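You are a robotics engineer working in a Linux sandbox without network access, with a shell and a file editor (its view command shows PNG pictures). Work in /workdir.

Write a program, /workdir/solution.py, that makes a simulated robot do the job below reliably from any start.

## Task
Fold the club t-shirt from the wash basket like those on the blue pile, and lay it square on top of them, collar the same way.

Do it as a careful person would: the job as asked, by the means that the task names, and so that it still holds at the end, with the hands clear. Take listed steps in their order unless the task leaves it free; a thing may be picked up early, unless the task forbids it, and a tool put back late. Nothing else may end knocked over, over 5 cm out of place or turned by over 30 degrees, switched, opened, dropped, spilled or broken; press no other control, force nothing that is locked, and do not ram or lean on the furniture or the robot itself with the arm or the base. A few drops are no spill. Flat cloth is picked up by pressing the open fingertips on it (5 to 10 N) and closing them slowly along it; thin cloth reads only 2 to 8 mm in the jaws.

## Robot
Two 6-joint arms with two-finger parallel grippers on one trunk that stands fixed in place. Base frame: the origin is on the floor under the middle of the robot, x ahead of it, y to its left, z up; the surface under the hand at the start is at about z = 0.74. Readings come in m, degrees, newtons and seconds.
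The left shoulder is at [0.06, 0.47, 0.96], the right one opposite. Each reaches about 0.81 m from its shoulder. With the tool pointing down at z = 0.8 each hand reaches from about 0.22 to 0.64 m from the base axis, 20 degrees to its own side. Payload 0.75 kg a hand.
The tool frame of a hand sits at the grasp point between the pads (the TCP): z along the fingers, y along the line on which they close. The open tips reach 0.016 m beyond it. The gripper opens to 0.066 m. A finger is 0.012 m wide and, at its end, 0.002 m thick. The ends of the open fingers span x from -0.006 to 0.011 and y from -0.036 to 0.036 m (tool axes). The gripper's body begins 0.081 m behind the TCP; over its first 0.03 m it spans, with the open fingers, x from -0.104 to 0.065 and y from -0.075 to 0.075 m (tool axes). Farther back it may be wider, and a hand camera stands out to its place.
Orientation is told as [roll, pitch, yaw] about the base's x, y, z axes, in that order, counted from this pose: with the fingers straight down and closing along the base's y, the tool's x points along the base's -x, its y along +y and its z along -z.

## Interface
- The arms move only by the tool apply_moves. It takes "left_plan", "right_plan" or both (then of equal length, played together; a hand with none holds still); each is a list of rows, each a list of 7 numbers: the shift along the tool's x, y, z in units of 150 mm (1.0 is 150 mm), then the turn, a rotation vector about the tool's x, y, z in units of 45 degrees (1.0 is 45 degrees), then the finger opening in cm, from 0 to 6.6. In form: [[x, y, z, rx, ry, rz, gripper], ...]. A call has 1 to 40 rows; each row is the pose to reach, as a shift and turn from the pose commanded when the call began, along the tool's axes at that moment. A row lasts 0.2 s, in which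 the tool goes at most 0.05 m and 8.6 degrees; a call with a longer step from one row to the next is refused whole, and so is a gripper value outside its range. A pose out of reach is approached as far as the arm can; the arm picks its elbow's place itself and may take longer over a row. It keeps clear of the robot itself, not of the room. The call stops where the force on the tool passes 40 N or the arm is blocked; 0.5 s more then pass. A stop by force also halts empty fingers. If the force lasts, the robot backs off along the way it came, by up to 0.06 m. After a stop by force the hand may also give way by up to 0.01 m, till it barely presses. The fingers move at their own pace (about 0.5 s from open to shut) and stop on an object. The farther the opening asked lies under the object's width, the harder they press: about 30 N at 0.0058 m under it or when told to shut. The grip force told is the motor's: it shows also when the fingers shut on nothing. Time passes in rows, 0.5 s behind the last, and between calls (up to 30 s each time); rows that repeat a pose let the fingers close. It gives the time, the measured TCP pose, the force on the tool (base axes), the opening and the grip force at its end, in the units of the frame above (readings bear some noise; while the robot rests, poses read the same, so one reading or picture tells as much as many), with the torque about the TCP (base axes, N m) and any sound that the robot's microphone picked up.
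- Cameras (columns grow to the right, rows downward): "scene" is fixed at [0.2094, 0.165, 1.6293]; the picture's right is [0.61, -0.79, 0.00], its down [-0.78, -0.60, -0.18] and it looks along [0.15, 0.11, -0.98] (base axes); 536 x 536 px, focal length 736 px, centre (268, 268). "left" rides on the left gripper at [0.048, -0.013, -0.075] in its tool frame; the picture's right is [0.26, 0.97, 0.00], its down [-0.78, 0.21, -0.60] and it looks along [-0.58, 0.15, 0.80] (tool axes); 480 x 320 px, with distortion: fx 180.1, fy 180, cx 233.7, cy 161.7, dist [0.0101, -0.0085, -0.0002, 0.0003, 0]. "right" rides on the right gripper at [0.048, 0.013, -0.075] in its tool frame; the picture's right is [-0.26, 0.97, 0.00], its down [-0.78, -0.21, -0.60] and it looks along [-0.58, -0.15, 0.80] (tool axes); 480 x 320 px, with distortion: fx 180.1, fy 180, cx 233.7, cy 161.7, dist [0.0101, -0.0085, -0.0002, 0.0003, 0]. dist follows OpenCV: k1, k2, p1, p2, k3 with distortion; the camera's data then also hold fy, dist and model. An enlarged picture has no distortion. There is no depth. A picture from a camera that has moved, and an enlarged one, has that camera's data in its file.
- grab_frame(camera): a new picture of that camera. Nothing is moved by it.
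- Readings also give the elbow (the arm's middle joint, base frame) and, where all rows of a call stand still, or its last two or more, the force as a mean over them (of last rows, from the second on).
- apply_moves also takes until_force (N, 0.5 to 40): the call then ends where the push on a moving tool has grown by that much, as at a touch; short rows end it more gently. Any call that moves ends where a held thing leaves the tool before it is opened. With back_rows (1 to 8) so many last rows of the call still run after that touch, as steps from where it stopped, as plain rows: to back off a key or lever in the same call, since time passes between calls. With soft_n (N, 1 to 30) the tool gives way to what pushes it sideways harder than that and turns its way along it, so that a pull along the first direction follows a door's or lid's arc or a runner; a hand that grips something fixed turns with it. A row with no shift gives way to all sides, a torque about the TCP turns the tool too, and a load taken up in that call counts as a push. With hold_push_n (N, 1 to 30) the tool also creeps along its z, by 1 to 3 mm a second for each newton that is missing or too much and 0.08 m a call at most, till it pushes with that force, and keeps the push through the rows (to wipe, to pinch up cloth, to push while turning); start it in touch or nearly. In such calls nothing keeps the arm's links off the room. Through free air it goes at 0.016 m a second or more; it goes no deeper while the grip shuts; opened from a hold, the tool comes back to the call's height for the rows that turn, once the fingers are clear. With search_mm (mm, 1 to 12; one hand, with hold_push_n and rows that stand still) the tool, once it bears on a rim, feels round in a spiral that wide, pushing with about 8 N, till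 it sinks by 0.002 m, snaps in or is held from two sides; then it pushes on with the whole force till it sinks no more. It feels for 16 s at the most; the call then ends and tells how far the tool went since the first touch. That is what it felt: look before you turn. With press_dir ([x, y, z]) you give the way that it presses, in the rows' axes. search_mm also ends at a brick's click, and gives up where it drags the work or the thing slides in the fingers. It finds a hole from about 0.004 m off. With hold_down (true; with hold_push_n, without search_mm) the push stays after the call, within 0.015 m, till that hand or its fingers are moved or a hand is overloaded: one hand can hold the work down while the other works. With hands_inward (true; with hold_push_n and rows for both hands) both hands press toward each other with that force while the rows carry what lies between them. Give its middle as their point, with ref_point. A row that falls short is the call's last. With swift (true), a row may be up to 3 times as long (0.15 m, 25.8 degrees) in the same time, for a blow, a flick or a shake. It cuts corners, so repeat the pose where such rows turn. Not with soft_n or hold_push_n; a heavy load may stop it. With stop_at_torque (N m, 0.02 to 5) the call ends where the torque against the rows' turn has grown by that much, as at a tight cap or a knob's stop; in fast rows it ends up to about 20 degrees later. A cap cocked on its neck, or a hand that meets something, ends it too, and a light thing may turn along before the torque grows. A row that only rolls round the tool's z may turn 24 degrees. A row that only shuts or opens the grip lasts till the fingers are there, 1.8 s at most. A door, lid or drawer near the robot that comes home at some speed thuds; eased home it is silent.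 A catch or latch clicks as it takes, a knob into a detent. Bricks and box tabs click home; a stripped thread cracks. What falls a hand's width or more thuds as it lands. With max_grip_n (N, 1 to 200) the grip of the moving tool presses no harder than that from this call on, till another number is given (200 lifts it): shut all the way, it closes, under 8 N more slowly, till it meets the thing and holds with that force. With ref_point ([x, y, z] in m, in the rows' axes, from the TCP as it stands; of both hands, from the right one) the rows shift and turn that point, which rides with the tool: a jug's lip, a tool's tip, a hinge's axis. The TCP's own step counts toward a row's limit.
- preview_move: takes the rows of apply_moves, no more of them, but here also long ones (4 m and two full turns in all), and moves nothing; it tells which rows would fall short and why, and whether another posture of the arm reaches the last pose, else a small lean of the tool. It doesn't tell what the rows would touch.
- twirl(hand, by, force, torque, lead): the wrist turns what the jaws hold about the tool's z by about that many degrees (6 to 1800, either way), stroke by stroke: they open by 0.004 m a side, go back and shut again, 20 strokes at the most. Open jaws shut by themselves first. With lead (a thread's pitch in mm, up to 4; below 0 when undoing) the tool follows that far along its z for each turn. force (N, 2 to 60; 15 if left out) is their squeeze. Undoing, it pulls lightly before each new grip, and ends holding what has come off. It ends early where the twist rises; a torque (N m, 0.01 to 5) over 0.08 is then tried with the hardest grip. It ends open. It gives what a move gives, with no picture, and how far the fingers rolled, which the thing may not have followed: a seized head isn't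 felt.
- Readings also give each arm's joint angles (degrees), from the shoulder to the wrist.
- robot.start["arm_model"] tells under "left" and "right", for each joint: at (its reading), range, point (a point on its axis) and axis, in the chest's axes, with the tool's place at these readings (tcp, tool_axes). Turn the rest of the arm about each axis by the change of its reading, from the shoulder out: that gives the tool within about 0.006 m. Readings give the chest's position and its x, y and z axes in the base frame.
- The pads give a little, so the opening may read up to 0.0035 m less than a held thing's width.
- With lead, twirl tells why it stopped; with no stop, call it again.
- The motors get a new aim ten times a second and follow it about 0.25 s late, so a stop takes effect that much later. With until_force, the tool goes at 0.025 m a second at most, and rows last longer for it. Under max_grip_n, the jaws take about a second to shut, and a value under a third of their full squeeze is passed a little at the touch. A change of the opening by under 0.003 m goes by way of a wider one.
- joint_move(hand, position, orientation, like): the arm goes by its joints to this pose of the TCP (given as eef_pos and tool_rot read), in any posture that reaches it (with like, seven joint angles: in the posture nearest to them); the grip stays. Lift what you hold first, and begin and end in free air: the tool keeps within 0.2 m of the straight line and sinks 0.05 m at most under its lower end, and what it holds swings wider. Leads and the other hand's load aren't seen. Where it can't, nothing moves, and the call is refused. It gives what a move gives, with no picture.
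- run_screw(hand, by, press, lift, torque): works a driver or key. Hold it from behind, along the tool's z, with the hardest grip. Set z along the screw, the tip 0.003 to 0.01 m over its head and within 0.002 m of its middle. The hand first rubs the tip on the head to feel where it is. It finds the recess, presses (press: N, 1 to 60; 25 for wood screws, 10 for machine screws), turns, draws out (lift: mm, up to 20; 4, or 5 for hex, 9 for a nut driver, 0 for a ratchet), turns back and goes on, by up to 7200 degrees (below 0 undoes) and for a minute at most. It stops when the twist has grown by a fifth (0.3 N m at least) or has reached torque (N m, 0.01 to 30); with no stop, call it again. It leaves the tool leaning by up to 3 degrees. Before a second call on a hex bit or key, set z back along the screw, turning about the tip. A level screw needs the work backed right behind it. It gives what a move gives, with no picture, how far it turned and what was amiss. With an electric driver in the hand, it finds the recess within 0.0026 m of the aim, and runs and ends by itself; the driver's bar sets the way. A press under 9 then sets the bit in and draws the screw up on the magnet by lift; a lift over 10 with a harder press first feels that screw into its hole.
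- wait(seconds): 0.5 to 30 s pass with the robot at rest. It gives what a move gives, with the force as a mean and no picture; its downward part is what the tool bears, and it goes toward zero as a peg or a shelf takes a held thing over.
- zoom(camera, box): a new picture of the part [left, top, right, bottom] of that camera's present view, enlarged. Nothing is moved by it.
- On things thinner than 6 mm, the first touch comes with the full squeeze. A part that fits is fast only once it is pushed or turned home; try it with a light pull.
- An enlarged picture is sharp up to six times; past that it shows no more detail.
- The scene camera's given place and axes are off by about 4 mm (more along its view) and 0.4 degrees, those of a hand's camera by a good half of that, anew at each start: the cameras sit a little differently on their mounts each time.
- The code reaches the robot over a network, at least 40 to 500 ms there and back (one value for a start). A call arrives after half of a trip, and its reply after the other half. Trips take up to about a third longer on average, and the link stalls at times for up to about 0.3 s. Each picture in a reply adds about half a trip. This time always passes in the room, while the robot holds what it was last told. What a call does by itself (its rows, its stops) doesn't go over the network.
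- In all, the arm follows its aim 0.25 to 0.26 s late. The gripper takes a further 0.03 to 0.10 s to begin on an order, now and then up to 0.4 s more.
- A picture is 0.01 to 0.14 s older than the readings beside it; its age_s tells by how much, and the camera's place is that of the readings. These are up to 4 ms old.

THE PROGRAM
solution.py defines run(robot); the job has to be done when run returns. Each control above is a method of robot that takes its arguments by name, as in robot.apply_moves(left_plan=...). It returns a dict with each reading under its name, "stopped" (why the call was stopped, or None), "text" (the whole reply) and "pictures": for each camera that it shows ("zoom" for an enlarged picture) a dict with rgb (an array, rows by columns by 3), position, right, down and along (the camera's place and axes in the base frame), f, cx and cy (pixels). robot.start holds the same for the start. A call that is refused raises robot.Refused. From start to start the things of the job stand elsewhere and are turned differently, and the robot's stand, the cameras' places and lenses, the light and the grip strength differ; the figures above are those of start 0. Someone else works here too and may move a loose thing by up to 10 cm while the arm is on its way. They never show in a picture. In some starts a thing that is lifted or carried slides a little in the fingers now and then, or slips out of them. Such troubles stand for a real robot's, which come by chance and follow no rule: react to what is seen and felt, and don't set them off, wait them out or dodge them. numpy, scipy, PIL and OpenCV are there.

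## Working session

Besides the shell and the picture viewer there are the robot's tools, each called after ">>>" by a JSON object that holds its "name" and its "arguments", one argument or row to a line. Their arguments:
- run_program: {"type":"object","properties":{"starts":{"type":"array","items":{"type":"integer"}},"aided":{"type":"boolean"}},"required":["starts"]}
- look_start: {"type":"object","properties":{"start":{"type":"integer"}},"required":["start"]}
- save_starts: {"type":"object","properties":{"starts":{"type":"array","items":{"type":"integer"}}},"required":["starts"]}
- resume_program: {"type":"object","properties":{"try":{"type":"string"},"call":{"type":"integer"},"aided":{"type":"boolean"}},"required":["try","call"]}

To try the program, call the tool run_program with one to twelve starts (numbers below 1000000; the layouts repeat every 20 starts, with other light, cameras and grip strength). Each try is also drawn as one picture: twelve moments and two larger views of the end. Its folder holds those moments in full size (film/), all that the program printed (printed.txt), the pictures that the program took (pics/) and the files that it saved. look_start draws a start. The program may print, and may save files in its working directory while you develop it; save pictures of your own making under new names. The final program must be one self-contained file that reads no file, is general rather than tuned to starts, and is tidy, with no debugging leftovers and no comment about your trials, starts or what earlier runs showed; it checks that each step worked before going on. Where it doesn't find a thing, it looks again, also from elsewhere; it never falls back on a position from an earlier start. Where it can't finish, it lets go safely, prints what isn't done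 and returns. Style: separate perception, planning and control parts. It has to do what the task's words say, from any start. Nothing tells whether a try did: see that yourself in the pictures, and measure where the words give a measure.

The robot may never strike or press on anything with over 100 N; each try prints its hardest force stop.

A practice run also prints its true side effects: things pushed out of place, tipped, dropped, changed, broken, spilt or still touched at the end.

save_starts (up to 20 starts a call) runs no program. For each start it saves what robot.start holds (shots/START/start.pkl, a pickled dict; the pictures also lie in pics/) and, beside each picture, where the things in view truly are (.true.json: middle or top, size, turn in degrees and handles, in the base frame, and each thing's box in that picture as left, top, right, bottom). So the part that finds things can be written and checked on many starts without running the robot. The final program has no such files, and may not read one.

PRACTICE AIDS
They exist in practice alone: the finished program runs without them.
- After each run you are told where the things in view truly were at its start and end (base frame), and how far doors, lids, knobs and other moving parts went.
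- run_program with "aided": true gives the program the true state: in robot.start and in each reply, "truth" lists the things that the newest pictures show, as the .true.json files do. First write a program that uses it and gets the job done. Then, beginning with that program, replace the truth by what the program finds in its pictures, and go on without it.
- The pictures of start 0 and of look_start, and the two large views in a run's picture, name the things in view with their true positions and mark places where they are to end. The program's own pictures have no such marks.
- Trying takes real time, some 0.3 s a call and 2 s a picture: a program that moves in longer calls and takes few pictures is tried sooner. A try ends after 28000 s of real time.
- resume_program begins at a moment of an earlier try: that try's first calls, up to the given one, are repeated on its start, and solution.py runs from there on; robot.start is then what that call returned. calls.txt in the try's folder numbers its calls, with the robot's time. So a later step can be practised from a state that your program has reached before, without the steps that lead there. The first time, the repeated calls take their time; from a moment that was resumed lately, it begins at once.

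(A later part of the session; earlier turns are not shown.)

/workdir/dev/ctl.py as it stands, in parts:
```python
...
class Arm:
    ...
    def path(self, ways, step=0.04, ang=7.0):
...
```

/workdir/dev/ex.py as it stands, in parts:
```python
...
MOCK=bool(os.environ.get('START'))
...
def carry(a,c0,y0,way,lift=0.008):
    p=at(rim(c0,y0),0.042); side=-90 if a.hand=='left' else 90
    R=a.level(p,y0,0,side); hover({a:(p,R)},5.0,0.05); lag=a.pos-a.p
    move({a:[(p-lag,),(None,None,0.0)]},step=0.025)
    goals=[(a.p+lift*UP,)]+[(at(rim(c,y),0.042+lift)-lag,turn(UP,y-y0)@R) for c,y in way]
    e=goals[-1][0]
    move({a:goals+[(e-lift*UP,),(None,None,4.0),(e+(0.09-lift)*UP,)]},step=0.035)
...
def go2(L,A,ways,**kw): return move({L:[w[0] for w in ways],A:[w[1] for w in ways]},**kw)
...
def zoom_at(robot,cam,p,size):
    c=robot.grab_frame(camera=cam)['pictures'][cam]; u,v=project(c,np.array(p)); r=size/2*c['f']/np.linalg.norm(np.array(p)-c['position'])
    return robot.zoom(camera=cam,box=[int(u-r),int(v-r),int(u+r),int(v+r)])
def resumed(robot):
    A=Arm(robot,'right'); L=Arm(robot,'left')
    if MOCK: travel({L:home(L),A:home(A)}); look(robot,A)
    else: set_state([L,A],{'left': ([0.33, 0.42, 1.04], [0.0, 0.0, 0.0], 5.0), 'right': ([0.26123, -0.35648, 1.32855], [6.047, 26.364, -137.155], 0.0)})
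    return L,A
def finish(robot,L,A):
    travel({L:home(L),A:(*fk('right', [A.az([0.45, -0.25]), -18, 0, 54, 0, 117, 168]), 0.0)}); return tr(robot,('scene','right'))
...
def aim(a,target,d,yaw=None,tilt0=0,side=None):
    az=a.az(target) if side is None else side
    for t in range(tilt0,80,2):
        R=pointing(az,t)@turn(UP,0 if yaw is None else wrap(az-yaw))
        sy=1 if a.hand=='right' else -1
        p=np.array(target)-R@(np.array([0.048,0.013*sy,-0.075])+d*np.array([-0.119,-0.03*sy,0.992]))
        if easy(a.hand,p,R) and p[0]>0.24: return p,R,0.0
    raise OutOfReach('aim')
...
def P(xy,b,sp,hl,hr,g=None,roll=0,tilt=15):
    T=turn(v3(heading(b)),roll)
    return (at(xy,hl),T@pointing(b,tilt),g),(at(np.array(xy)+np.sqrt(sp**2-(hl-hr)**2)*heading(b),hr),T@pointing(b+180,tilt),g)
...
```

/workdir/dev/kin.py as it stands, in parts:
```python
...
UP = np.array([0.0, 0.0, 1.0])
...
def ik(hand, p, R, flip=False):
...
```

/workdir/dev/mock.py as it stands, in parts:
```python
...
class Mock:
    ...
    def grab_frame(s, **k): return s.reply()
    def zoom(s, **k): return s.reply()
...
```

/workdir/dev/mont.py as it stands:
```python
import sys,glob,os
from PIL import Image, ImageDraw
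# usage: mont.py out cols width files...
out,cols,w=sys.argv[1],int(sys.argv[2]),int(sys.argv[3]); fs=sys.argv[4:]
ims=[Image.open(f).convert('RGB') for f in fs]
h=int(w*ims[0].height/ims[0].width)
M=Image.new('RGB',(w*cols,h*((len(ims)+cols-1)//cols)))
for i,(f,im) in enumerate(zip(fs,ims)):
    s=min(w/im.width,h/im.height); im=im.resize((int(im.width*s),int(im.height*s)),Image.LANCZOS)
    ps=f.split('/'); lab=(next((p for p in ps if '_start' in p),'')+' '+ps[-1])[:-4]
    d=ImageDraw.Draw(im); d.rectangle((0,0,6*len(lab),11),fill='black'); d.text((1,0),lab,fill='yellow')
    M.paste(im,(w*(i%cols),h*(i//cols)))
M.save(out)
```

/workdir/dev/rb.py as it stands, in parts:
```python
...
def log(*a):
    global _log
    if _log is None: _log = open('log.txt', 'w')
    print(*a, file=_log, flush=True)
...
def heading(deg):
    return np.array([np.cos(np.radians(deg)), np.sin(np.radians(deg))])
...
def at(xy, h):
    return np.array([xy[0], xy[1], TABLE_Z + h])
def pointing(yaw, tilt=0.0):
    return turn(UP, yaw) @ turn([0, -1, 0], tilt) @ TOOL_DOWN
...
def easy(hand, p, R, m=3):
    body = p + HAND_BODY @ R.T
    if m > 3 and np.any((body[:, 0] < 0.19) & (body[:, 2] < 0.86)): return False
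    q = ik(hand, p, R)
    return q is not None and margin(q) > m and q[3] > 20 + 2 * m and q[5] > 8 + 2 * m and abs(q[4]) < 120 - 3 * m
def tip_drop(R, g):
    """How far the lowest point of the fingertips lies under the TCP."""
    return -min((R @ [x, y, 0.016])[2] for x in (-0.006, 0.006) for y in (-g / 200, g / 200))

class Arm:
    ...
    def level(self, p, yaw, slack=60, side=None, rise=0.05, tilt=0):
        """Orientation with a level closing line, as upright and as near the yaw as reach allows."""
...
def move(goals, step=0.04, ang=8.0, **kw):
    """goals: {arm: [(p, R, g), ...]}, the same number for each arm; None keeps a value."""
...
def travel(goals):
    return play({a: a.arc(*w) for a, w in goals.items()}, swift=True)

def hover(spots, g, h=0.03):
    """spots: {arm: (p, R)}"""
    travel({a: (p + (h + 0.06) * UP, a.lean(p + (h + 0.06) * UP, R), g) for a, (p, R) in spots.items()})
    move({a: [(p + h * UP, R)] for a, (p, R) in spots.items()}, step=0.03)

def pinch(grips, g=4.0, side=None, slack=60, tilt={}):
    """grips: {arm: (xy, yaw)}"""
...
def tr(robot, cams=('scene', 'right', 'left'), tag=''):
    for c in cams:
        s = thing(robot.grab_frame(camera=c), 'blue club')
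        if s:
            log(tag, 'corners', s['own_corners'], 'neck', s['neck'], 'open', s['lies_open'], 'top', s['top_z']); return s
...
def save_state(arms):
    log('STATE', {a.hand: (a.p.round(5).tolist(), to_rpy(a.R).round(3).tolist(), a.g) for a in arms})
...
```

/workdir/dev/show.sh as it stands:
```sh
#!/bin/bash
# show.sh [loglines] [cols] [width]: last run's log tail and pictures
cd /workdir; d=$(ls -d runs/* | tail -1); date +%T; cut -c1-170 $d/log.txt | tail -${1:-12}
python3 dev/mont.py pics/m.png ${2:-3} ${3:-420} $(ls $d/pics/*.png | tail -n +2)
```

View /workdir/pics/m.png

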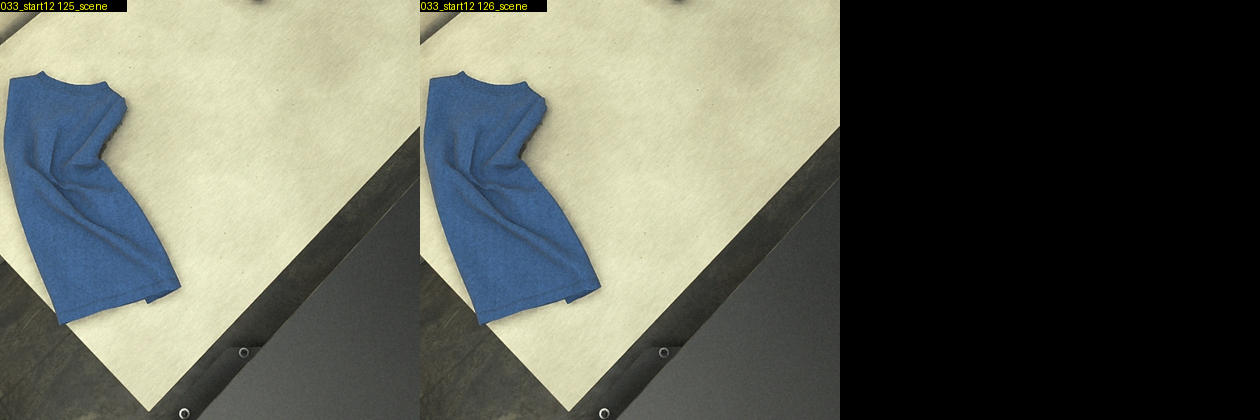

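```bash
cd /workdir
cat runs/016_start12/solution.py; python3 dev/mont.py pics/m.png 5 300 $(for s in 12 2 3 5 7 15; do ls runs/016_start$s/pics/*zoom.png | head -5; done); for s in 12 2 3 5 7 15; do ls runs/016_start$s/pics/*zoom.png | wc -l; done
cat > solution.py <<'E'
import sys; sys.path.insert(0,'/workdir/dev')
from ex import *
def run(robot):
    L,A=resumed(robot)
    u,v=heading(-69),heading(21)
    pl=np.array([0.41,-0.004])+0.016*u-0.092*v; pr=np.array([0.56,-0.396])-0.102*v-0.035*u
    pinch({L:(pl,-69),A:(pr,111)},4.0,{L:-80,A:100})
    sp=np.linalg.norm((L.p-A.p)[:2])+0.012; b=-107; u,v=heading(b),heading(b+90); e=np.array([0.385,0.06])
    go2(L,A,[P([.38,0.02],-77,sp,.2,.2),P([.36,.06],-103,sp,.38,.40)])
    go2(L,A,[P([.37,.06],-105,sp,.30,.35),P(e+0.27*v,b,sp,.19,.215)],step=0.03)
    go2(L,A,[P(e+0.19*v,b,sp,.155,.175,roll=20),P(e+0.10*v,b,sp,.10,.11,roll=35)],step=0.03); tr(robot,('left',))
    go2(L,A,[P(e,b,sp,.035,.035,roll=12)],step=0.03); tr(robot,('left',))
    go2(L,A,[((None,None,4.0),)*2,P(e-0.015*v-0.01*u,b,sp+.02,.15,.15)])
    s=finish(robot,L,A); zoom_at(robot,'scene',[0.41,-0.17,0.76],0.5)
    nk=np.array([.35,-.36]) if MOCK else np.array(s['neck'][:2])
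    m=e+u*((nk-e)@u-0.212)+0.086*v; w=0.07
    pinch({L:(m-w*v,b+90),A:(m+w*v,b+90)},4.0,{L:-20,A:0},tilt={L:25,A:-20})
    def Q(c,h,g=None,s=0): return (at(c-(w+s)*v,h+0.1*(h-0.04)),pointing(b+90,25),g),(at(c+(w+s)*v,h),pointing(b+90,-20),g)
    go2(L,A,[Q(m+0.035*u,0.11),Q(m+0.07*u,0.17)],step=0.03); tr(robot,('scene',))
    go2(L,A,[Q(m-0.02*u,0.14),Q(m-0.10*u,0.09)],step=0.03); tr(robot,('scene',))
    go2(L,A,[Q(m-0.16*u,0.06),Q(m-0.205*u,0.035)],step=0.03)
    go2(L,A,[((None,None,4.0),)*2,Q(m-0.207*u,0.14,s=0.02)])
    s=finish(robot,L,A); zoom_at(robot,'scene',[0.43,-0.07,0.76],0.32)
E
python3 -W ignore dev/mock.py 12
```

```text
import sys; sys.path.insert(0,'/workdir/dev')
from ex import *
def run(robot):
    A=Arm(robot,'right'); L=Arm(robot,'left')
    i,j=to_diagonal(robot,L,A); sp=np.linalg.norm(L.p-A.p)
    o=np.array([0.28,-0.03])
    go2(L,A,[pair(L,A,o+0.12*V,sp,0.40),pair(L,A,o+0.29*V,sp,0.35),pair(L,A,o+0.29*V,sp,0.31),pair(L,A,o,sp,0.03)])
    move({A:[(None,None,6.0),(A.p+[0,-0.03,0.12],)]})
    s=look(robot,A); C=np.array(s['own_corners'])[:,:2]; nk=np.array(s['neck'][:2])
    sh=nk+0.5*(C[3-j]-nk)
    if MOCK: sh=np.array([0.62,-0.2]); C[j]=o
    d=unit(sh-C[j]); sh=sh+0.015*d
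    pinch({A:(sh,bearing(d))},3.4,{A:100}); sp=np.linalg.norm((L.p-A.p)[:2]); log('span',sp)
    go2(L,A,[pair(L,A,o+0.05*V,sp,0.25),pair(L,A,o+0.12*V,sp,0.48)]); tr(robot,('scene',)); robot.grab_frame(camera='left')
    save_state([L,A])
    go2(L,A,[pair(L,A,o+0.27*V+[0,0.03],sp,0.44),pair(L,A,o+0.31*V+[0,0.03],sp,0.37),pair(L,A,o,sp,0.03),pair(L,A,o,sp,0.03,g=6.0),pair(L,A,o-0.03*U,sp+0.06,0.15)])
    travel({L:home(L)}); look(robot,A); save_state([L,A])
5
4
5
4
5
5
12 ok 50
```

View /workdir/pics/m.png

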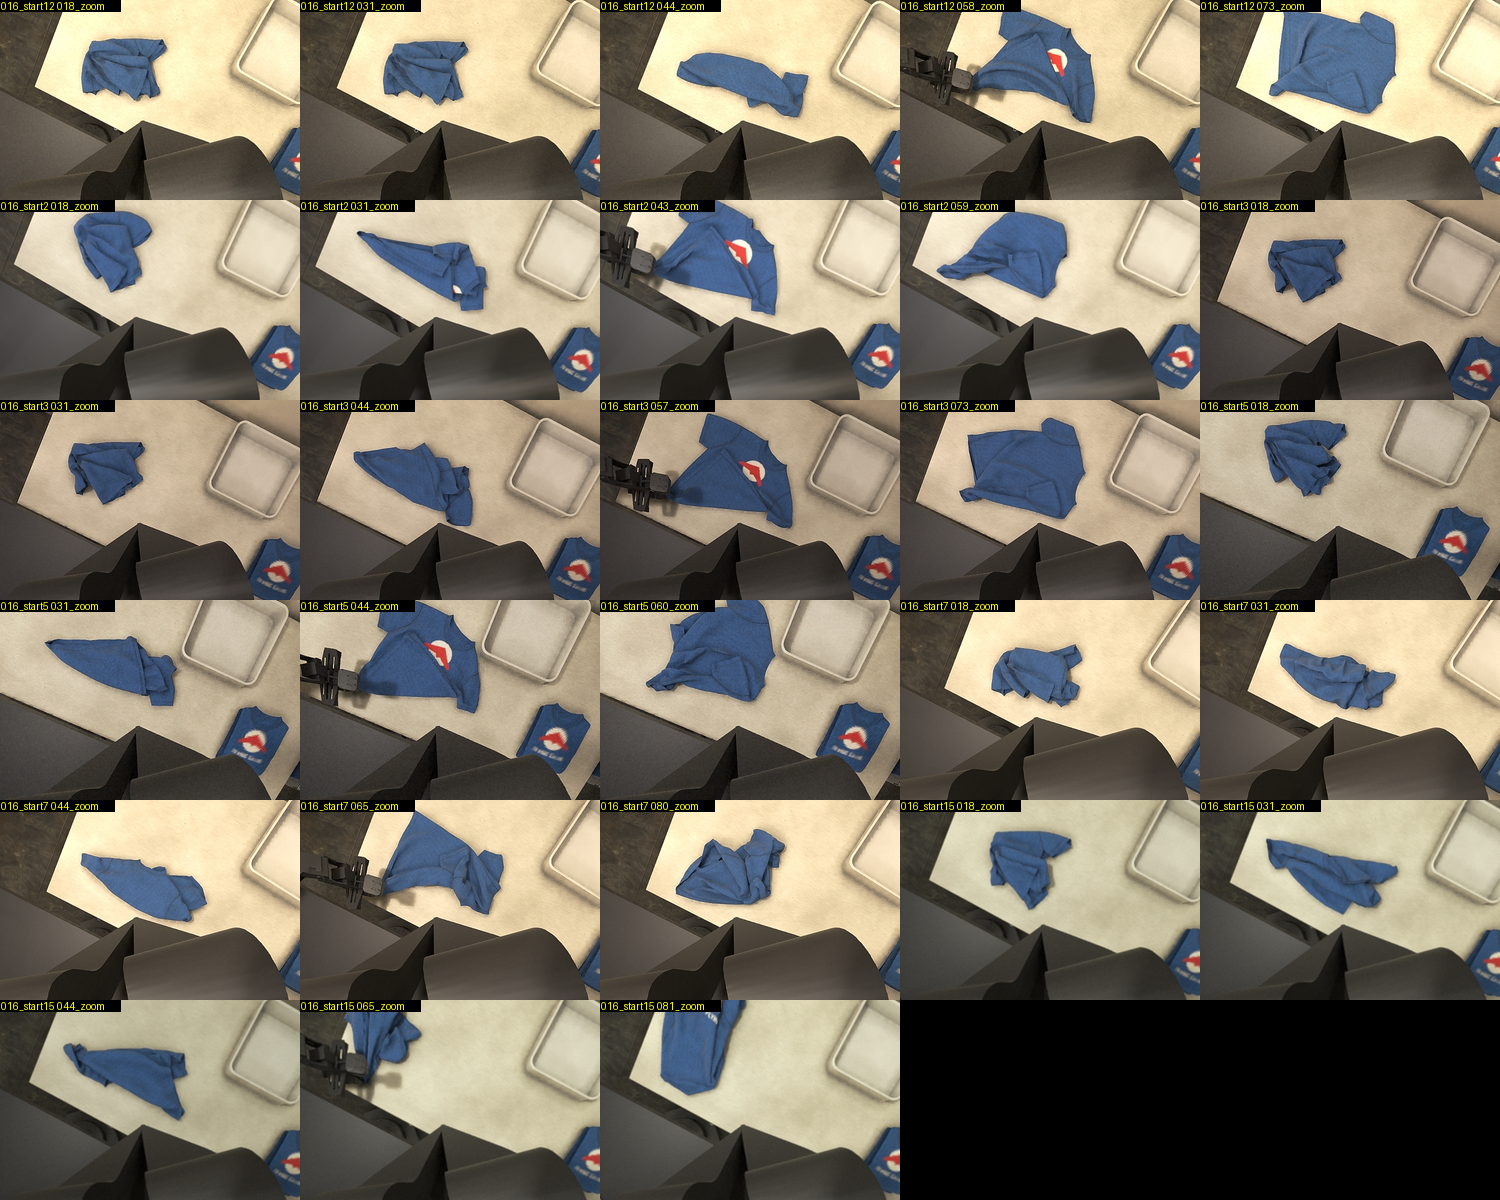

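>>> {"name": "resume_program", "arguments": {
  "try": "018_start12",
  "call": 71,
  "aided": true
}}

```text
start 12: the program ran to its end; ended at 217 s after 29 calls; force stops 0; side effects: none; picture: runs/034_start12/film.png
truly, at the start (base frame, m): blue club t-shirt middle [0.43, -0.129, 0.776], its own corners (two of the hem, then the upper outer ends) [[0.413, -0.168, 0.746], [0.409, -0.109, 0.745], [0.379, -0.053, 0.745], [0.48, -0.166, 0.745]], the middle of its top edge [0.428, -0.065, 0.769], 20% lying open; wash basket middle [0.421, -0.13, 0.77], turned -75.0 degrees
truly, at the end (base frame, m): blue club t-shirt middle [0.452, -0.041, 0.754], its own corners (two of the hem, then the upper outer ends) [[0.399, -0.006, 0.741], [0.493, -0.037, 0.741], [0.438, -0.109, 0.741], [0.447, -0.098, 0.753]], the middle of its top edge [0.424, -0.154, 0.742], 32% lying open
```

```bash
cd /workdir && dev/show.sh 50 3 420
```

```text
00:11:00
166.3 l [ 0.33  -0.052  0.843] e[-12  -2 -17] F[-2  4  0] tilt 2 gap 39.9 t3 
166.3 r [ 0.452 -0.4    0.843] e[-1  1 -1] F[0 1 0] tilt 0 gap 39.9 t3 
167.7 l [ 0.33  -0.052  0.783] e[-8 -2 -7] F[ 1 -1  0] tilt 2 gap 39.9 t1 
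167.7 r [ 0.452 -0.4    0.783] e[-1  0 -1] F[0 0 1] tilt 0 gap 39.9 t1 
169.1 l [ 0.337 -0.05   0.762] e[-11   0  -4] F[-3  5  6] tilt 2 gap 39.8 t4 
169.1 r [ 0.453 -0.4    0.756] e[-2  0  2] F[-4  0 14] tilt 0 gap 40.5 t4 
174.9 l [ 0.337 -0.05   0.762] e[-7 -1 -5] F[-1  2  4] tilt 2 gap 3.6 t41 
174.9 r [ 0.453 -0.4    0.756] e[1 1 2] F[-3 -1 12] tilt 0 gap 4.4 t41 
178.3 l [0.36 0.06 1.12] e[ -5  -6 -12] F[-3  3 -2] tilt 15 gap 3.4 t36 
178.3 r [ 0.275 -0.31   1.14 ] e[-4 -4 -8] F[ 0  0 -1] tilt 15 gap 4.3 t36 
182.2 l [ 0.643 -0.019  0.93 ] e[-11  -4 -20] F[-2  1  0] tilt 57 gap 3.2 t28 
182.2 r [ 0.532 -0.382  0.955] e[-4  4 -7] F[-3  0  0] tilt 15 gap 4.3 t28 
185.0 l [0.481 0.031 0.84 ] e[ -8   1 -22] F[ 2 -3 -2] tilt 38 gap 3.2 t20 
185.0 r [ 0.369 -0.333  0.85 ] e[-1 -2  0] F[ 1  1 -1] tilt 38 gap 4.3 t20 
 corners [[0.472, 0.048, 0.763], [0.544, 0.006, 0.742], [0.369, -0.289, 0.744], [0.439, -0.305, 0.745]] neck [0.403, -0.376, 0.764] open 0.44 top 0.85
188.6 l [0.385 0.06  0.775] e[-2  1 -7] F[ 1 -1  0] tilt 19 gap 3.2 t23 
188.6 r [ 0.274 -0.304  0.775] e[ 2  1 -2] F[0 0 2] tilt 10 gap 4.3 t23 
 corners [[0.424, 0.064, 0.747], [0.503, 0.028, 0.741], [0.338, -0.273, 0.741], [0.403, -0.287, 0.745]] neck [0.347, -0.358, 0.742] open 0.56 top 0.775
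190.9 l [0.374 0.074 0.89 ] e[-13   3 -20] F[1 0 0] tilt 15 gap 40.1 t8 
190.9 r [ 0.257 -0.309  0.89 ] e[-7 -1 -9] F[0 0 0] tilt 15 gap 40.1 t8 
194.1 l [0.33 0.42 1.04] e[ 0 -4 -3] F[3 0 1] tilt 0 gap 50.2 t2 
194.1 r [ 0.261 -0.356  1.329] e[  0   2 -10] F[ 0 -2 -1] tilt 27 gap 0.0 t2 
 corners [[0.427, 0.063, 0.744], [0.503, 0.028, 0.741], [0.338, -0.273, 0.741], [0.403, -0.287, 0.745]] neck [0.348, -0.359, 0.742] open 0.57 top 0.763
198.2 l [ 0.342 -0.135  0.843] e[-14   0  -7] F[-2  3  0] tilt 40 gap 40.1 t2 
198.2 r [ 0.476 -0.176  0.844] e[ 1 -5 -5] F[-1 -1  1] tilt 20 gap 39.9 t2 
199.8 l [ 0.342 -0.135  0.783] e[-11  -2  -5] F[ 0 -1  0] tilt 40 gap 40.1 t2 
199.8 r [ 0.476 -0.176  0.784] e[ 2 -4 -2] F[0 0 2] tilt 20 gap 39.9 t2 
201.2 l [ 0.353 -0.134  0.76 ] e[-14  -6   4] F[-2  4  9] tilt 40 gap 40.1 t6 
201.2 r [ 0.474 -0.173  0.758] e[ 1 -5  1] F[-3 -3  8] tilt 20 gap 40.1 t6 
202.4 l [ 0.353 -0.134  0.76 ] e[-11  -6   3] F[-2  4  8] tilt 40 gap 5.4 t10 
202.4 r [ 0.474 -0.173  0.758] e[ 2 -3  1] F[-1 -2  6] tilt 20 gap 3.2 t10 
204.9 l [ 0.322 -0.202  0.923] e[ -3   4 -37] F[ 0  1 -1] tilt 42 gap 5.1 t20 
204.9 r [ 0.455 -0.243  0.91 ] e[ -4  -1 -16] F[ 3  2 -1] tilt 20 gap 3.2 t20 
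 corners [[0.369, -0.106, 0.742], [0.454, -0.137, 0.742], [0.389, -0.234, 0.741], [0.403, -0.244, 0.749]] neck [0.359, -0.346, 0.742] open 0.33 top 0.892
207.9 l [ 0.371 -0.04   0.835] e[-11   3 -23] F[ 2 -4 -2] tilt 25 gap 4.9 t16 
207.9 r [ 0.505 -0.081  0.83 ] e[-5 -2 -7] F[-4 -3  0] tilt 12 gap 3.2 t16 
 corners [[0.375, -0.068, 0.741], [0.463, -0.109, 0.741], [0.402, -0.181, 0.741], [0.414, -0.171, 0.747]] neck [0.38, -0.237, 0.742] open 0.31 top 0.825
210.2 l [0.402 0.061 0.774] e[-9 -8 -6] F[ 0 -3  5] tilt 25 gap 5.3 t14 
210.2 r [0.536 0.02  0.775] e[-4 -2 -6] F[-1  0  0] tilt 28 gap 3.1 t14 
212.8 l [0.383 0.068 0.89 ] e[ -5   1 -22] F[ 1  1 -1] tilt 25 gap 40.1 t15 
212.8 r [0.555 0.016 0.88 ] e[-10  -3 -31] F[0 0 0] tilt 31 gap 40.1 t15 
215.2 l [0.33 0.42 1.04] e[-1 -5  1] F[ 2 -1  1] tilt 0 gap 50.2 t2 
215.2 r [ 0.261 -0.356  1.329] e[-7  3  2] F[0 1 1] tilt 27 gap 0.0 t2 
 corners [[0.399, -0.006, 0.741], [0.493, -0.037, 0.741], [0.438, -0.109, 0.741], [0.447, -0.098, 0.753]] neck [0.424, -0.154, 0.742] open 0.32 top 0.781
```

View /workdir/pics/m.png

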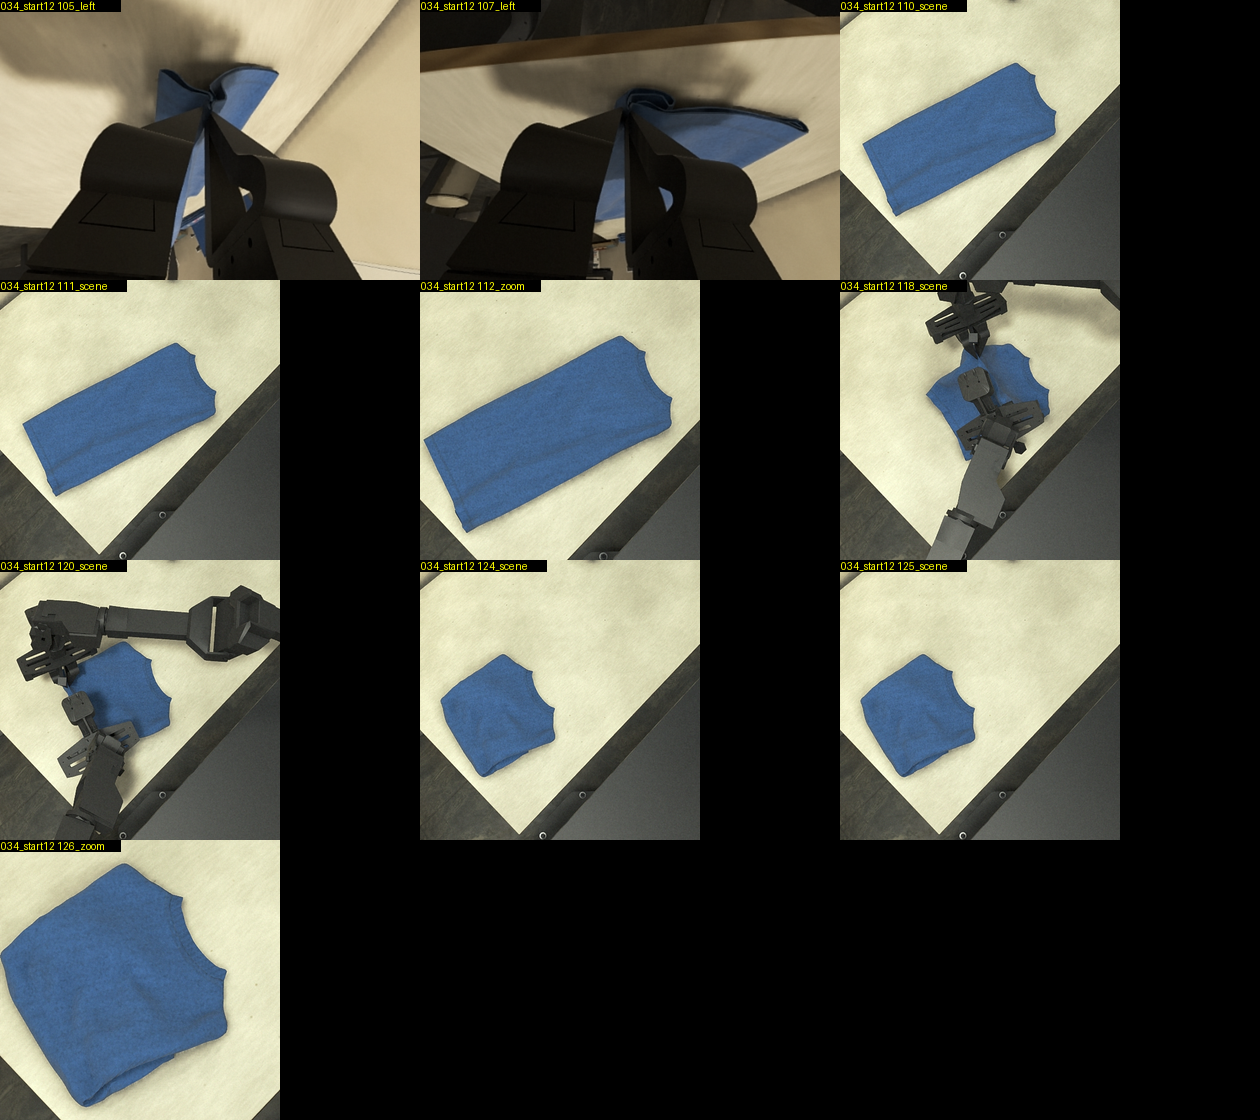

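```bash
cd /workdir && grep -n zoom runs/034_start12/calls.txt | tail -2; cat > solution.py <<'E'
import sys; sys.path.insert(0,'/workdir/dev')
from ex import *
def run(robot):
    L,A=resumed(robot)
    b=-107; u,v=heading(b),heading(b+90); e=np.array([0.385,0.06]); nk=np.array([0.348,-0.359])
    m=e+u*((nk-e)@u-0.222)+0.09*v; w=0.076
    pinch({L:(m-w*v,b+90),A:(m+w*v,b+90)},5.0,{L:-20,A:0},tilt={L:25,A:-20})
    def Q(c,h,g=None,s=0,d=(0,0)): return (at(c-(w+s)*v,h+d[0]),pointing(b+90,35),g),(at(c+(w+s)*v,h+d[1]),pointing(b+90,-20),g)
    go2(L,A,[Q(m+0.02*u,0.11),Q(m+0.04*u,0.185,d=(.033,.016))],step=0.03); tr(robot,('scene',)); robot.grab_frame(camera='left')
    go2(L,A,[Q(m-0.02*u,0.178,d=(.028,.012)),Q(m-0.09*u,0.145,d=(.022,.007))],step=0.03); tr(robot,('scene',)); robot.grab_frame(camera='left')
    go2(L,A,[Q(m-0.15*u,0.09,d=(.02,.006)),Q(m-0.195*u,0.035,d=(.012,.005))],step=0.03)
    go2(L,A,[((None,None,4.0),)*2,Q(m-0.197*u,0.14,s=0.02)])
    s=finish(robot,L,A); zoom_at(robot,'scene',[0.45,-0.05,0.76],0.32)
E
python3 -W ignore dev/mock.py 12
```

```text
86:86 195.3 s zoom
100:100 216.8 s zoom
12 ok 24
```

>>> {"name": "resume_program", "arguments": {
  "try": "034_start12",
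  "call": 86,
  "aided": true
}}

```text
start 12: the program ran to its end; ended at 222 s after 16 calls; force stops 0; side effects: none; picture: runs/035_start12/film.png
truly, at the start (base frame, m): blue club t-shirt middle [0.43, -0.129, 0.776], its own corners (two of the hem, then the upper outer ends) [[0.413, -0.168, 0.746], [0.409, -0.109, 0.745], [0.379, -0.053, 0.745], [0.48, -0.166, 0.745]], the middle of its top edge [0.428, -0.065, 0.769], 20% lying open; wash basket middle [0.421, -0.13, 0.77], turned -75.0 degrees
truly, at the end (base frame, m): blue club t-shirt middle [0.454, -0.033, 0.753], its own corners (two of the hem, then the upper outer ends) [[0.361, -0.089, 0.745], [0.49, -0.124, 0.743], [0.447, -0.085, 0.752], [0.449, -0.091, 0.755]], the middle of its top edge [0.421, -0.147, 0.742], 33% lying open
```

```bash
cd /workdir && dev/show.sh 50 3 420
```

```text
00:16:36
198.0 l [ 0.343 -0.125  0.843] e[-15  -3  -9] F[-2  3  0] tilt 38 gap 50.2 t3 
198.0 r [ 0.488 -0.17   0.844] e[ 1 -5 -7] F[0 1 0] tilt 20 gap 50.3 t3 
199.5 l [ 0.343 -0.125  0.783] e[-11  -3  -6] F[ 1 -1  0] tilt 38 gap 50.2 t2 
199.5 r [ 0.488 -0.17   0.784] e[ 2 -4 -2] F[0 0 1] tilt 20 gap 50.3 t2 
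200.9 l [ 0.354 -0.122  0.761] e[-14  -7   3] F[-2  3  8] tilt 38 gap 50.2 t8 
200.9 r [ 0.486 -0.166  0.759] e[ 2 -5  1] F[-2 -2  6] tilt 20 gap 50.5 t8 
206.7 l [ 0.354 -0.122  0.761] e[-9 -7  2] F[-1  2  8] tilt 38 gap 7.0 t41 
206.7 r [ 0.486 -0.166  0.759] e[ 3 -3  1] F[-1 -1  5] tilt 20 gap 7.1 t41 
209.2 l [ 0.331 -0.164  0.958] e[ -9   0 -36] F[ 0  0 -1] tilt 37 gap 6.6 t19 
209.2 r [ 0.477 -0.208  0.941] e[ -6   0 -20] F[0 0 1] tilt 20 gap 6.8 t19 
 corners [[0.343, -0.106, 0.742], [0.456, -0.141, 0.742], [0.412, -0.158, 0.758], [0.405, -0.173, 0.762]] neck [0.372, -0.281, 0.742] open 0.25 top 0.926
212.4 l [ 0.369 -0.039  0.907] e[ -8  -2 -23] F[ 1 -4 -2] tilt 35 gap 6.6 t15 
212.4 r [ 0.515 -0.084  0.892] e[-2 -3 -7] F[1 0 1] tilt 11 gap 6.8 t15 
 corners [[0.364, -0.095, 0.741], [0.475, -0.149, 0.741], [0.433, -0.122, 0.752], [0.436, -0.13, 0.753]] neck [0.408, -0.201, 0.742] open 0.25 top 0.888
215.4 l [0.4   0.061 0.787] e[-6 -2 -5] F[ 0 -1  1] tilt 35 gap 6.6 t14 
215.4 r [0.545 0.017 0.78 ] e[ -2  -5 -10] F[-2 -2  2] tilt 30 gap 6.6 t14 
217.4 l [0.381 0.069 0.88 ] e[ -3   0 -18] F[ 1 -1 -2] tilt 35 gap 39.8 t11 
217.4 r [0.565 0.013 0.88 ] e[-11  -3 -32] F[ 0  0 -1] tilt 32 gap 39.8 t11 
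220.0 l [0.33 0.42 1.04] e[-1 -6 -1] F[ 1 -1  1] tilt 0 gap 49.6 t3 
220.0 r [ 0.261 -0.356  1.329] e[-9  2  1] F[0 2 1] tilt 27 gap 0.0 t3 
 corners [[0.361, -0.089, 0.745], [0.49, -0.124, 0.743], [0.447, -0.085, 0.752], [0.449, -0.091, 0.755]] neck [0.421, -0.147, 0.742] open 0.33 top 0.777
```

View /workdir/pics/m.png

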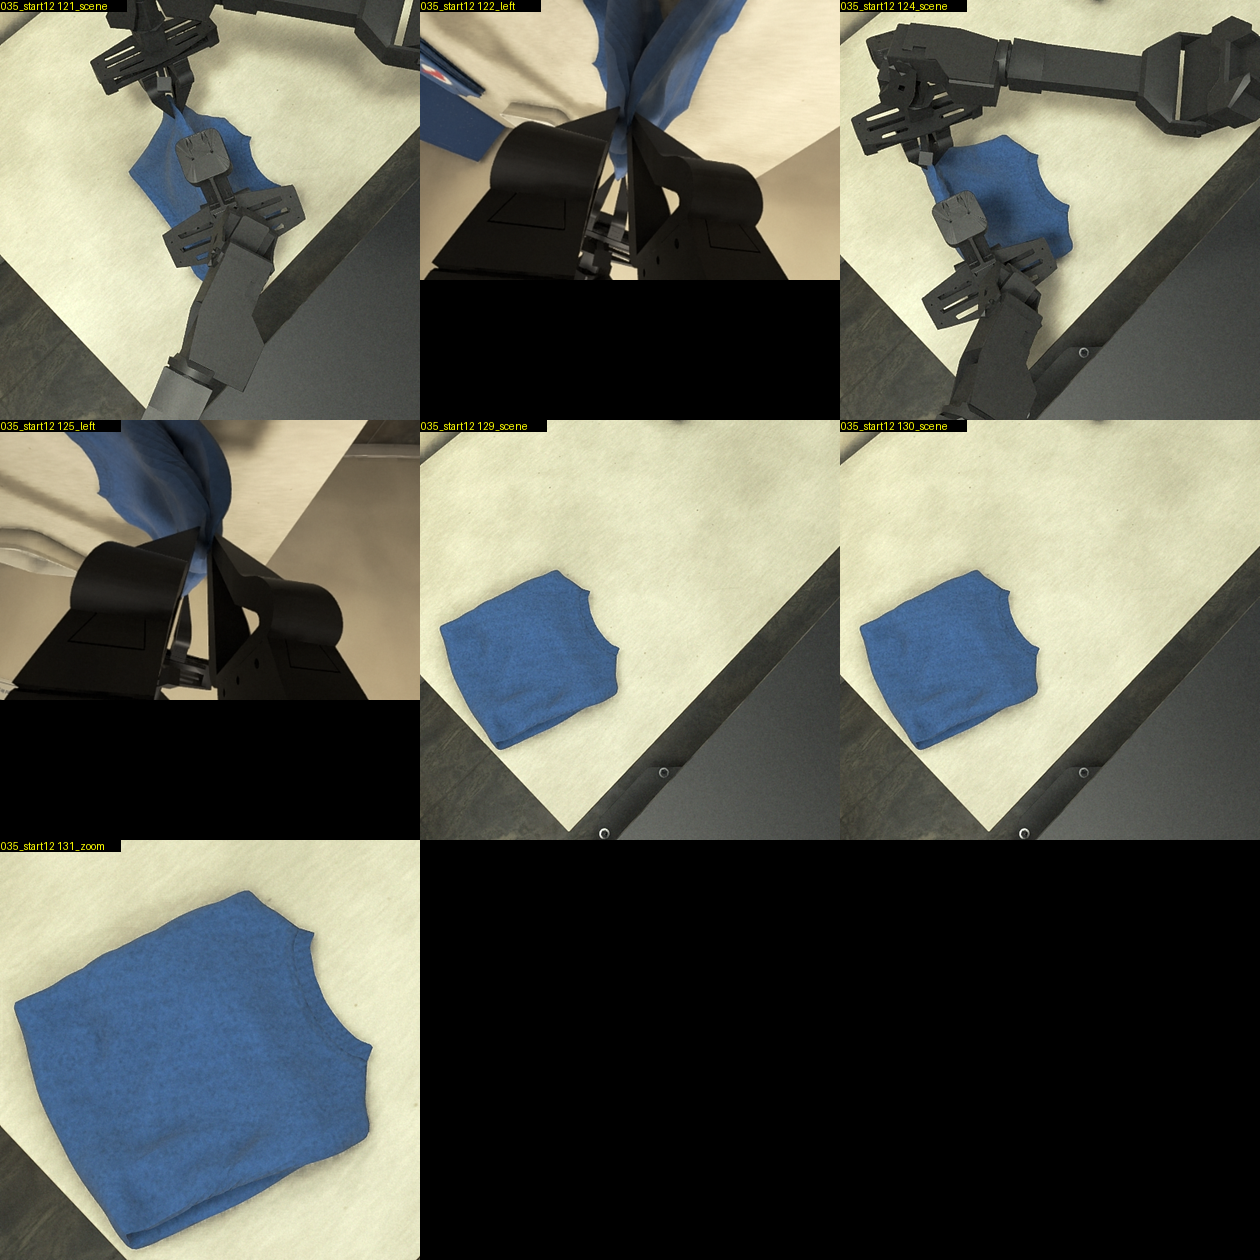

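```bash
cd /workdir
tail -1 runs/035_start12/calls.txt; cat > solution.py <<'E'
import sys; sys.path.insert(0,'/workdir/dev')
from ex import *
def run(robot):
    L,A=resumed(robot)
    carry(A,[0.686,-0.626],-91,[([0.39,-0.63],-90)])
    h=0.022; y0=-97-40; 
    y0=-140; ways=[([0.56,-0.2],-50),([0.68,-0.36],0),([0.68,-0.6],0),([0.675,-0.84],10)]
    for y0 in range(-180,180,5):
        try:
            Rs=[A.level(at(c,h),y0+b+107,0,side=y0+b+107) for c,b in [([0.454,-0.033],-107)]+ways]
            qs=[ik('right',at(c,h),R)[6] for R,(c,b) in zip(Rs,[([0.454,-0.033],-107)]+ways)]
            if np.abs(np.diff(qs)).max()<150: break
        except OutOfReach: pass
    log(y0,np.round(qs))
    p=at([0.454,-0.033],h); hover({A:(p,Rs[0])},6.6,0.05); lag=A.pos-A.p
    move({A:[(p-lag,)]},step=0.02)
    move({A:[(at(c,h+tip_drop(R,6.6)-0.016)-lag,R) for R,(c,b) in zip(Rs[1:],ways)]},step=0.03); move({A:[(A.p+0.08*UP,)]})
    travel({A:aim(A,at([.6,-.86],0.02),0.55,-90)}); robot.zoom(camera='right',box=[105,0,363,172]); s=tr(robot,('right',)); save_state([L,A])
E
python3 -W ignore dev/mock.py 12; cat /tmp/log.txt
```

```text
102 221.3 s zoom
12 FAIL UnboundLocalError("cannot access local variable 'qs' where it is not associated with a value") [14]
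1.7 l [0.33 0.42 1.04] e[0 0 0] F[0 0 0] tilt 0 gap 50.0 t0  
1.7 r [ 0.33 -0.45  1.04] e[0 0 0] F[0 0 0] tilt 0 gap 50.0 t0  
4.0 r [ 0.261 -0.356  1.329] e[0 0 0] F[0 0 0] tilt 27 gap 4.0 t0  
 corners [[0.413, -0.168, 0.746], [0.409, -0.109, 0.745], [0.379, -0.053, 0.745], [0.48, -0.166, 0.745]] neck [0.428, -0.065, 0.769] open 0.2 top 0.845
7.1 r [ 0.574 -0.624  0.892] e[0 0 0] F[0 0 0] tilt 0 gap 50.0 t0  
8.4 r [ 0.574 -0.624  0.832] e[0 0 0] F[0 0 0] tilt 0 gap 50.0 t0  
9.9 r [ 0.574 -0.624  0.782] e[0 0 0] F[0 0 0] tilt 0 gap 4.0 t0  
13.6 r [ 0.278 -0.63   0.872] e[0 0 0] F[0 0 0] tilt 0 gap 40.0 t0  
```

```bash
cd /workdir && python3 - <<'E'
import sys; sys.path.insert(0,'dev')
from rb import *
for h in (0.016,0.03,0.06,0.1,0.15):
  for m in (3,6):
    print(h,m,[ (t,max([r for r in np.arange(.4,.82,.005) if easy('right',at(np.array([.06,-.47])+r*heading(-30),h),pointing(-30,t),m)]).round(3)) for t in (0,20,30,42,50,60)])
E
sed -i 's/\[0.454,-0.033\]/[0.461,-0.009]/g; s/\[0.675,-0.84\]/[0.652,-0.845]/; s/(\[0.68,-0.36\],0),(\[0.68,-0.6\],0)/([0.64,-0.36],0),([0.652,-0.6],0)/' solution.py; python3 -W ignore dev/mock.py 12; tail -8 /tmp/log.txt
```

```text
12 FAIL OutOfReach('right', array([ 0.48928571, -0.06357143,  0.762     ])) [17]
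7.1 r [ 0.574 -0.624  0.892] e[0 0 0] F[0 0 0] tilt 0 gap 50.0 t0  
8.4 r [ 0.574 -0.624  0.832] e[0 0 0] F[0 0 0] tilt 0 gap 50.0 t0  
9.9 r [ 0.574 -0.624  0.782] e[0 0 0] F[0 0 0] tilt 0 gap 4.0 t0  
13.6 r [ 0.278 -0.63   0.872] e[0 0 0] F[0 0 0] tilt 0 gap 40.0 t0  
175 [-159.  121.   56.   34.    2.]
16.5 r [ 0.461 -0.009  0.872] e[0 0 0] F[0 0 0] tilt 8 gap 66.0 t0  
17.8 r [ 0.461 -0.009  0.812] e[0 0 0] F[0 0 0] tilt 8 gap 66.0 t0  
19.1 r [ 0.461 -0.009  0.762] e[0 0 0] F[0 0 0] tilt 8 gap 66.0 t0  Traceback (most recent call last):
  File "<stdin>", line 5, in <module>
ValueError: max() iterable argument is empty
```

```bash
cd /workdir && cat >> dev/ex.py <<'E'
def shove(a,ways,h=0.022):
    best=None; b0=ways[0][1]
    for y0 in range(-180,180,10):
        try: Rs=[a.level(at(c,h),y0+b-b0,0,side=y0+b-b0) for c,b in ways]
        except OutOfReach: continue
        qs=[ik(a.hand,at(c,h),R)[6] for R,(c,b) in zip(Rs,ways)]
        cost=sum(1+R[2,2] for R in Rs)+1e-4*np.abs(qs).max()
        if np.abs(np.diff(qs)).max()<150 and (best is None or cost<best[0]): best=cost,Rs
    Rs=best[1]; ps=[at(c,h+tip_drop(R,6.6)-0.016) for R,(c,b) in zip(Rs,ways)]
    hover({a:(ps[0],Rs[0])},6.6,0.05); lag=a.pos-a.p
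    move({a:[(ps[0]-lag,)]},step=0.02)
    move({a:[(p-lag,R) for p,R in zip(ps[1:],Rs[1:])]},step=0.03); move({a:[(a.p+0.08*UP,)]})
E
cat > solution.py <<'E'
import sys; sys.path.insert(0,'/workdir/dev')
from ex import *
def run(robot):
    L,A=resumed(robot)
    carry(A,[0.686,-0.626],-91,[([0.39,-0.63],-90)])
    shove(A,[([0.454,-0.033],-107),([0.54,-0.2],-50),([0.62,-0.36],0)])
    shove(A,[([0.60,-0.36],0),([0.65,-0.42],0),([0.652,-0.6],0),([0.652,-0.845],10)])
    travel({A:aim(A,at([.6,-.86],0.02),0.55,-90)}); robot.zoom(camera='right',box=[105,0,363,172]); s=tr(robot,('right',)); save_state([L,A])
E
python3 -W ignore dev/mock.py 12; tail -8 /tmp/log.txt
```

```text
12 ok 36
26.0 r [ 0.6   -0.36   0.872] e[0 0 0] F[0 0 0] tilt 0 gap 66.0 t0  
27.3 r [ 0.6   -0.36   0.812] e[0 0 0] F[0 0 0] tilt 0 gap 66.0 t0  
28.6 r [ 0.6   -0.36   0.762] e[0 0 0] F[0 0 0] tilt 0 gap 66.0 t0  
33.1 r [ 0.652 -0.845  0.762] e[0 0 0] F[0 0 0] tilt 42 gap 66.0 t0  
34.4 r [ 0.652 -0.845  0.842] e[0 0 0] F[0 0 0] tilt 42 gap 66.0 t0  
36.3 r [ 0.461 -0.74   1.194] e[0 0 0] F[0 0 0] tilt 22 gap 4.0 t0  
 corners [[0.413, -0.168, 0.746], [0.409, -0.109, 0.745], [0.379, -0.053, 0.745], [0.48, -0.166, 0.745]] neck [0.428, -0.065, 0.769] open 0.2 top 0.845
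STATE {'left': ([0.33, 0.42, 1.04], [0.0, 0.0, 0.0], 5.0), 'right': ([0.46102, -0.73965, 1.19357], [18.135, -12.67, -92.03], 0.0)}
```

>>> {"name": "resume_program", "arguments": {
  "try": "035_start12",
  "call": 102,
  "aided": true
}}

```text
start 12: the program ran to its end; ended at 258 s after 17 calls; force stops 0; side effects: none; picture: runs/036_start12/film.png
truly, at the start (base frame, m): blue club t-shirt middle [0.43, -0.129, 0.776], its own corners (two of the hem, then the upper outer ends) [[0.413, -0.168, 0.746], [0.409, -0.109, 0.745], [0.379, -0.053, 0.745], [0.48, -0.166, 0.745]], the middle of its top edge [0.428, -0.065, 0.769], 20% lying open; wash basket middle [0.421, -0.13, 0.77], turned -75.0 degrees
truly, at the end (base frame, m): blue club t-shirt middle [0.679, -0.829, 0.752], its own corners (two of the hem, then the upper outer ends) [[0.77, -0.887, 0.745], [0.747, -0.757, 0.743], [0.73, -0.811, 0.751], [0.734, -0.807, 0.754]], the middle of its top edge [0.797, -0.81, 0.742], 33% lying open; folded blue t-shirt middle [0.433, -0.888, 0.771], turned -89.0 degrees; wash basket middle [0.392, -0.627, 0.77], turned -91.0 degrees
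```

```bash
cd /workdir && dev/show.sh 50 2 620
```

```text
00:21:25
224.7 r [ 0.574 -0.624  0.892] e[-7  0 -5] F[-2  1  0] tilt 0 gap 49.6 t2 
226.1 r [ 0.574 -0.624  0.832] e[-3 -2 -4] F[0 0 1] tilt 0 gap 49.6 t1 
228.3 r [ 0.577 -0.622  0.786] e[-4 -1 -8] F[-1  1  3] tilt 0 gap 2.7 t2 
232.3 r [ 0.281 -0.628  0.876] e[ -4   7 -12] F[ 0  0 -1] tilt 0 gap 39.8 t3 
235.2 r [ 0.454 -0.033  0.872] e[ -7   0 -11] F[-3 -3 -1] tilt 2 gap 65.6 t2 
236.6 r [ 0.454 -0.033  0.812] e[ 0 -2 -7] F[-1  0  1] tilt 2 gap 65.6 t1 
238.1 r [ 0.454 -0.031  0.769] e[ 0 -4 -7] F[-2 -4  3] tilt 2 gap 65.6 t3 
242.1 r [ 0.62  -0.358  0.769] e[-3  7 -6] F[-5 -1  3] tilt 0 gap 65.5 t20 
243.4 r [ 0.62  -0.358  0.849] e[ -6   2 -25] F[ 0  0 -1] tilt 0 gap 65.6 t6 
245.8 r [ 0.6   -0.36   0.872] e[ -4   0 -22] F[4 0 0] tilt 0 gap 65.6 t1 
247.2 r [ 0.6   -0.36   0.812] e[-3  0 -5] F[0 0 1] tilt 0 gap 65.6 t1 
248.6 r [ 0.603 -0.36   0.767] e[-3  1 -5] F[-4 -1  6] tilt 0 gap 65.6 t3 
253.2 r [ 0.655 -0.845  0.767] e[ 0  8 -7] F[-4  2  4] tilt 42 gap 65.6 t30 
254.7 r [ 0.655 -0.845  0.847] e[ -5   8 -36] F[ 1  0 -1] tilt 42 gap 65.6 t8 
256.7 r [ 0.461 -0.74   1.194] e[  1   4 -18] F[2 0 1] tilt 22 gap 0.0 t1 
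 corners [[0.77, -0.887, 0.745], [0.747, -0.757, 0.743], [0.73, -0.811, 0.751], [0.734, -0.807, 0.754]] neck [0.797, -0.81, 0.742] open 0.33 top 0.774
STATE {'left': ([0.33, 0.42, 1.04], [0.0, 0.0, 0.0], 5.0), 'right': ([0.46102, -0.73965, 1.19357], [18.135, -12.67, -92.03], 0.0)}
```

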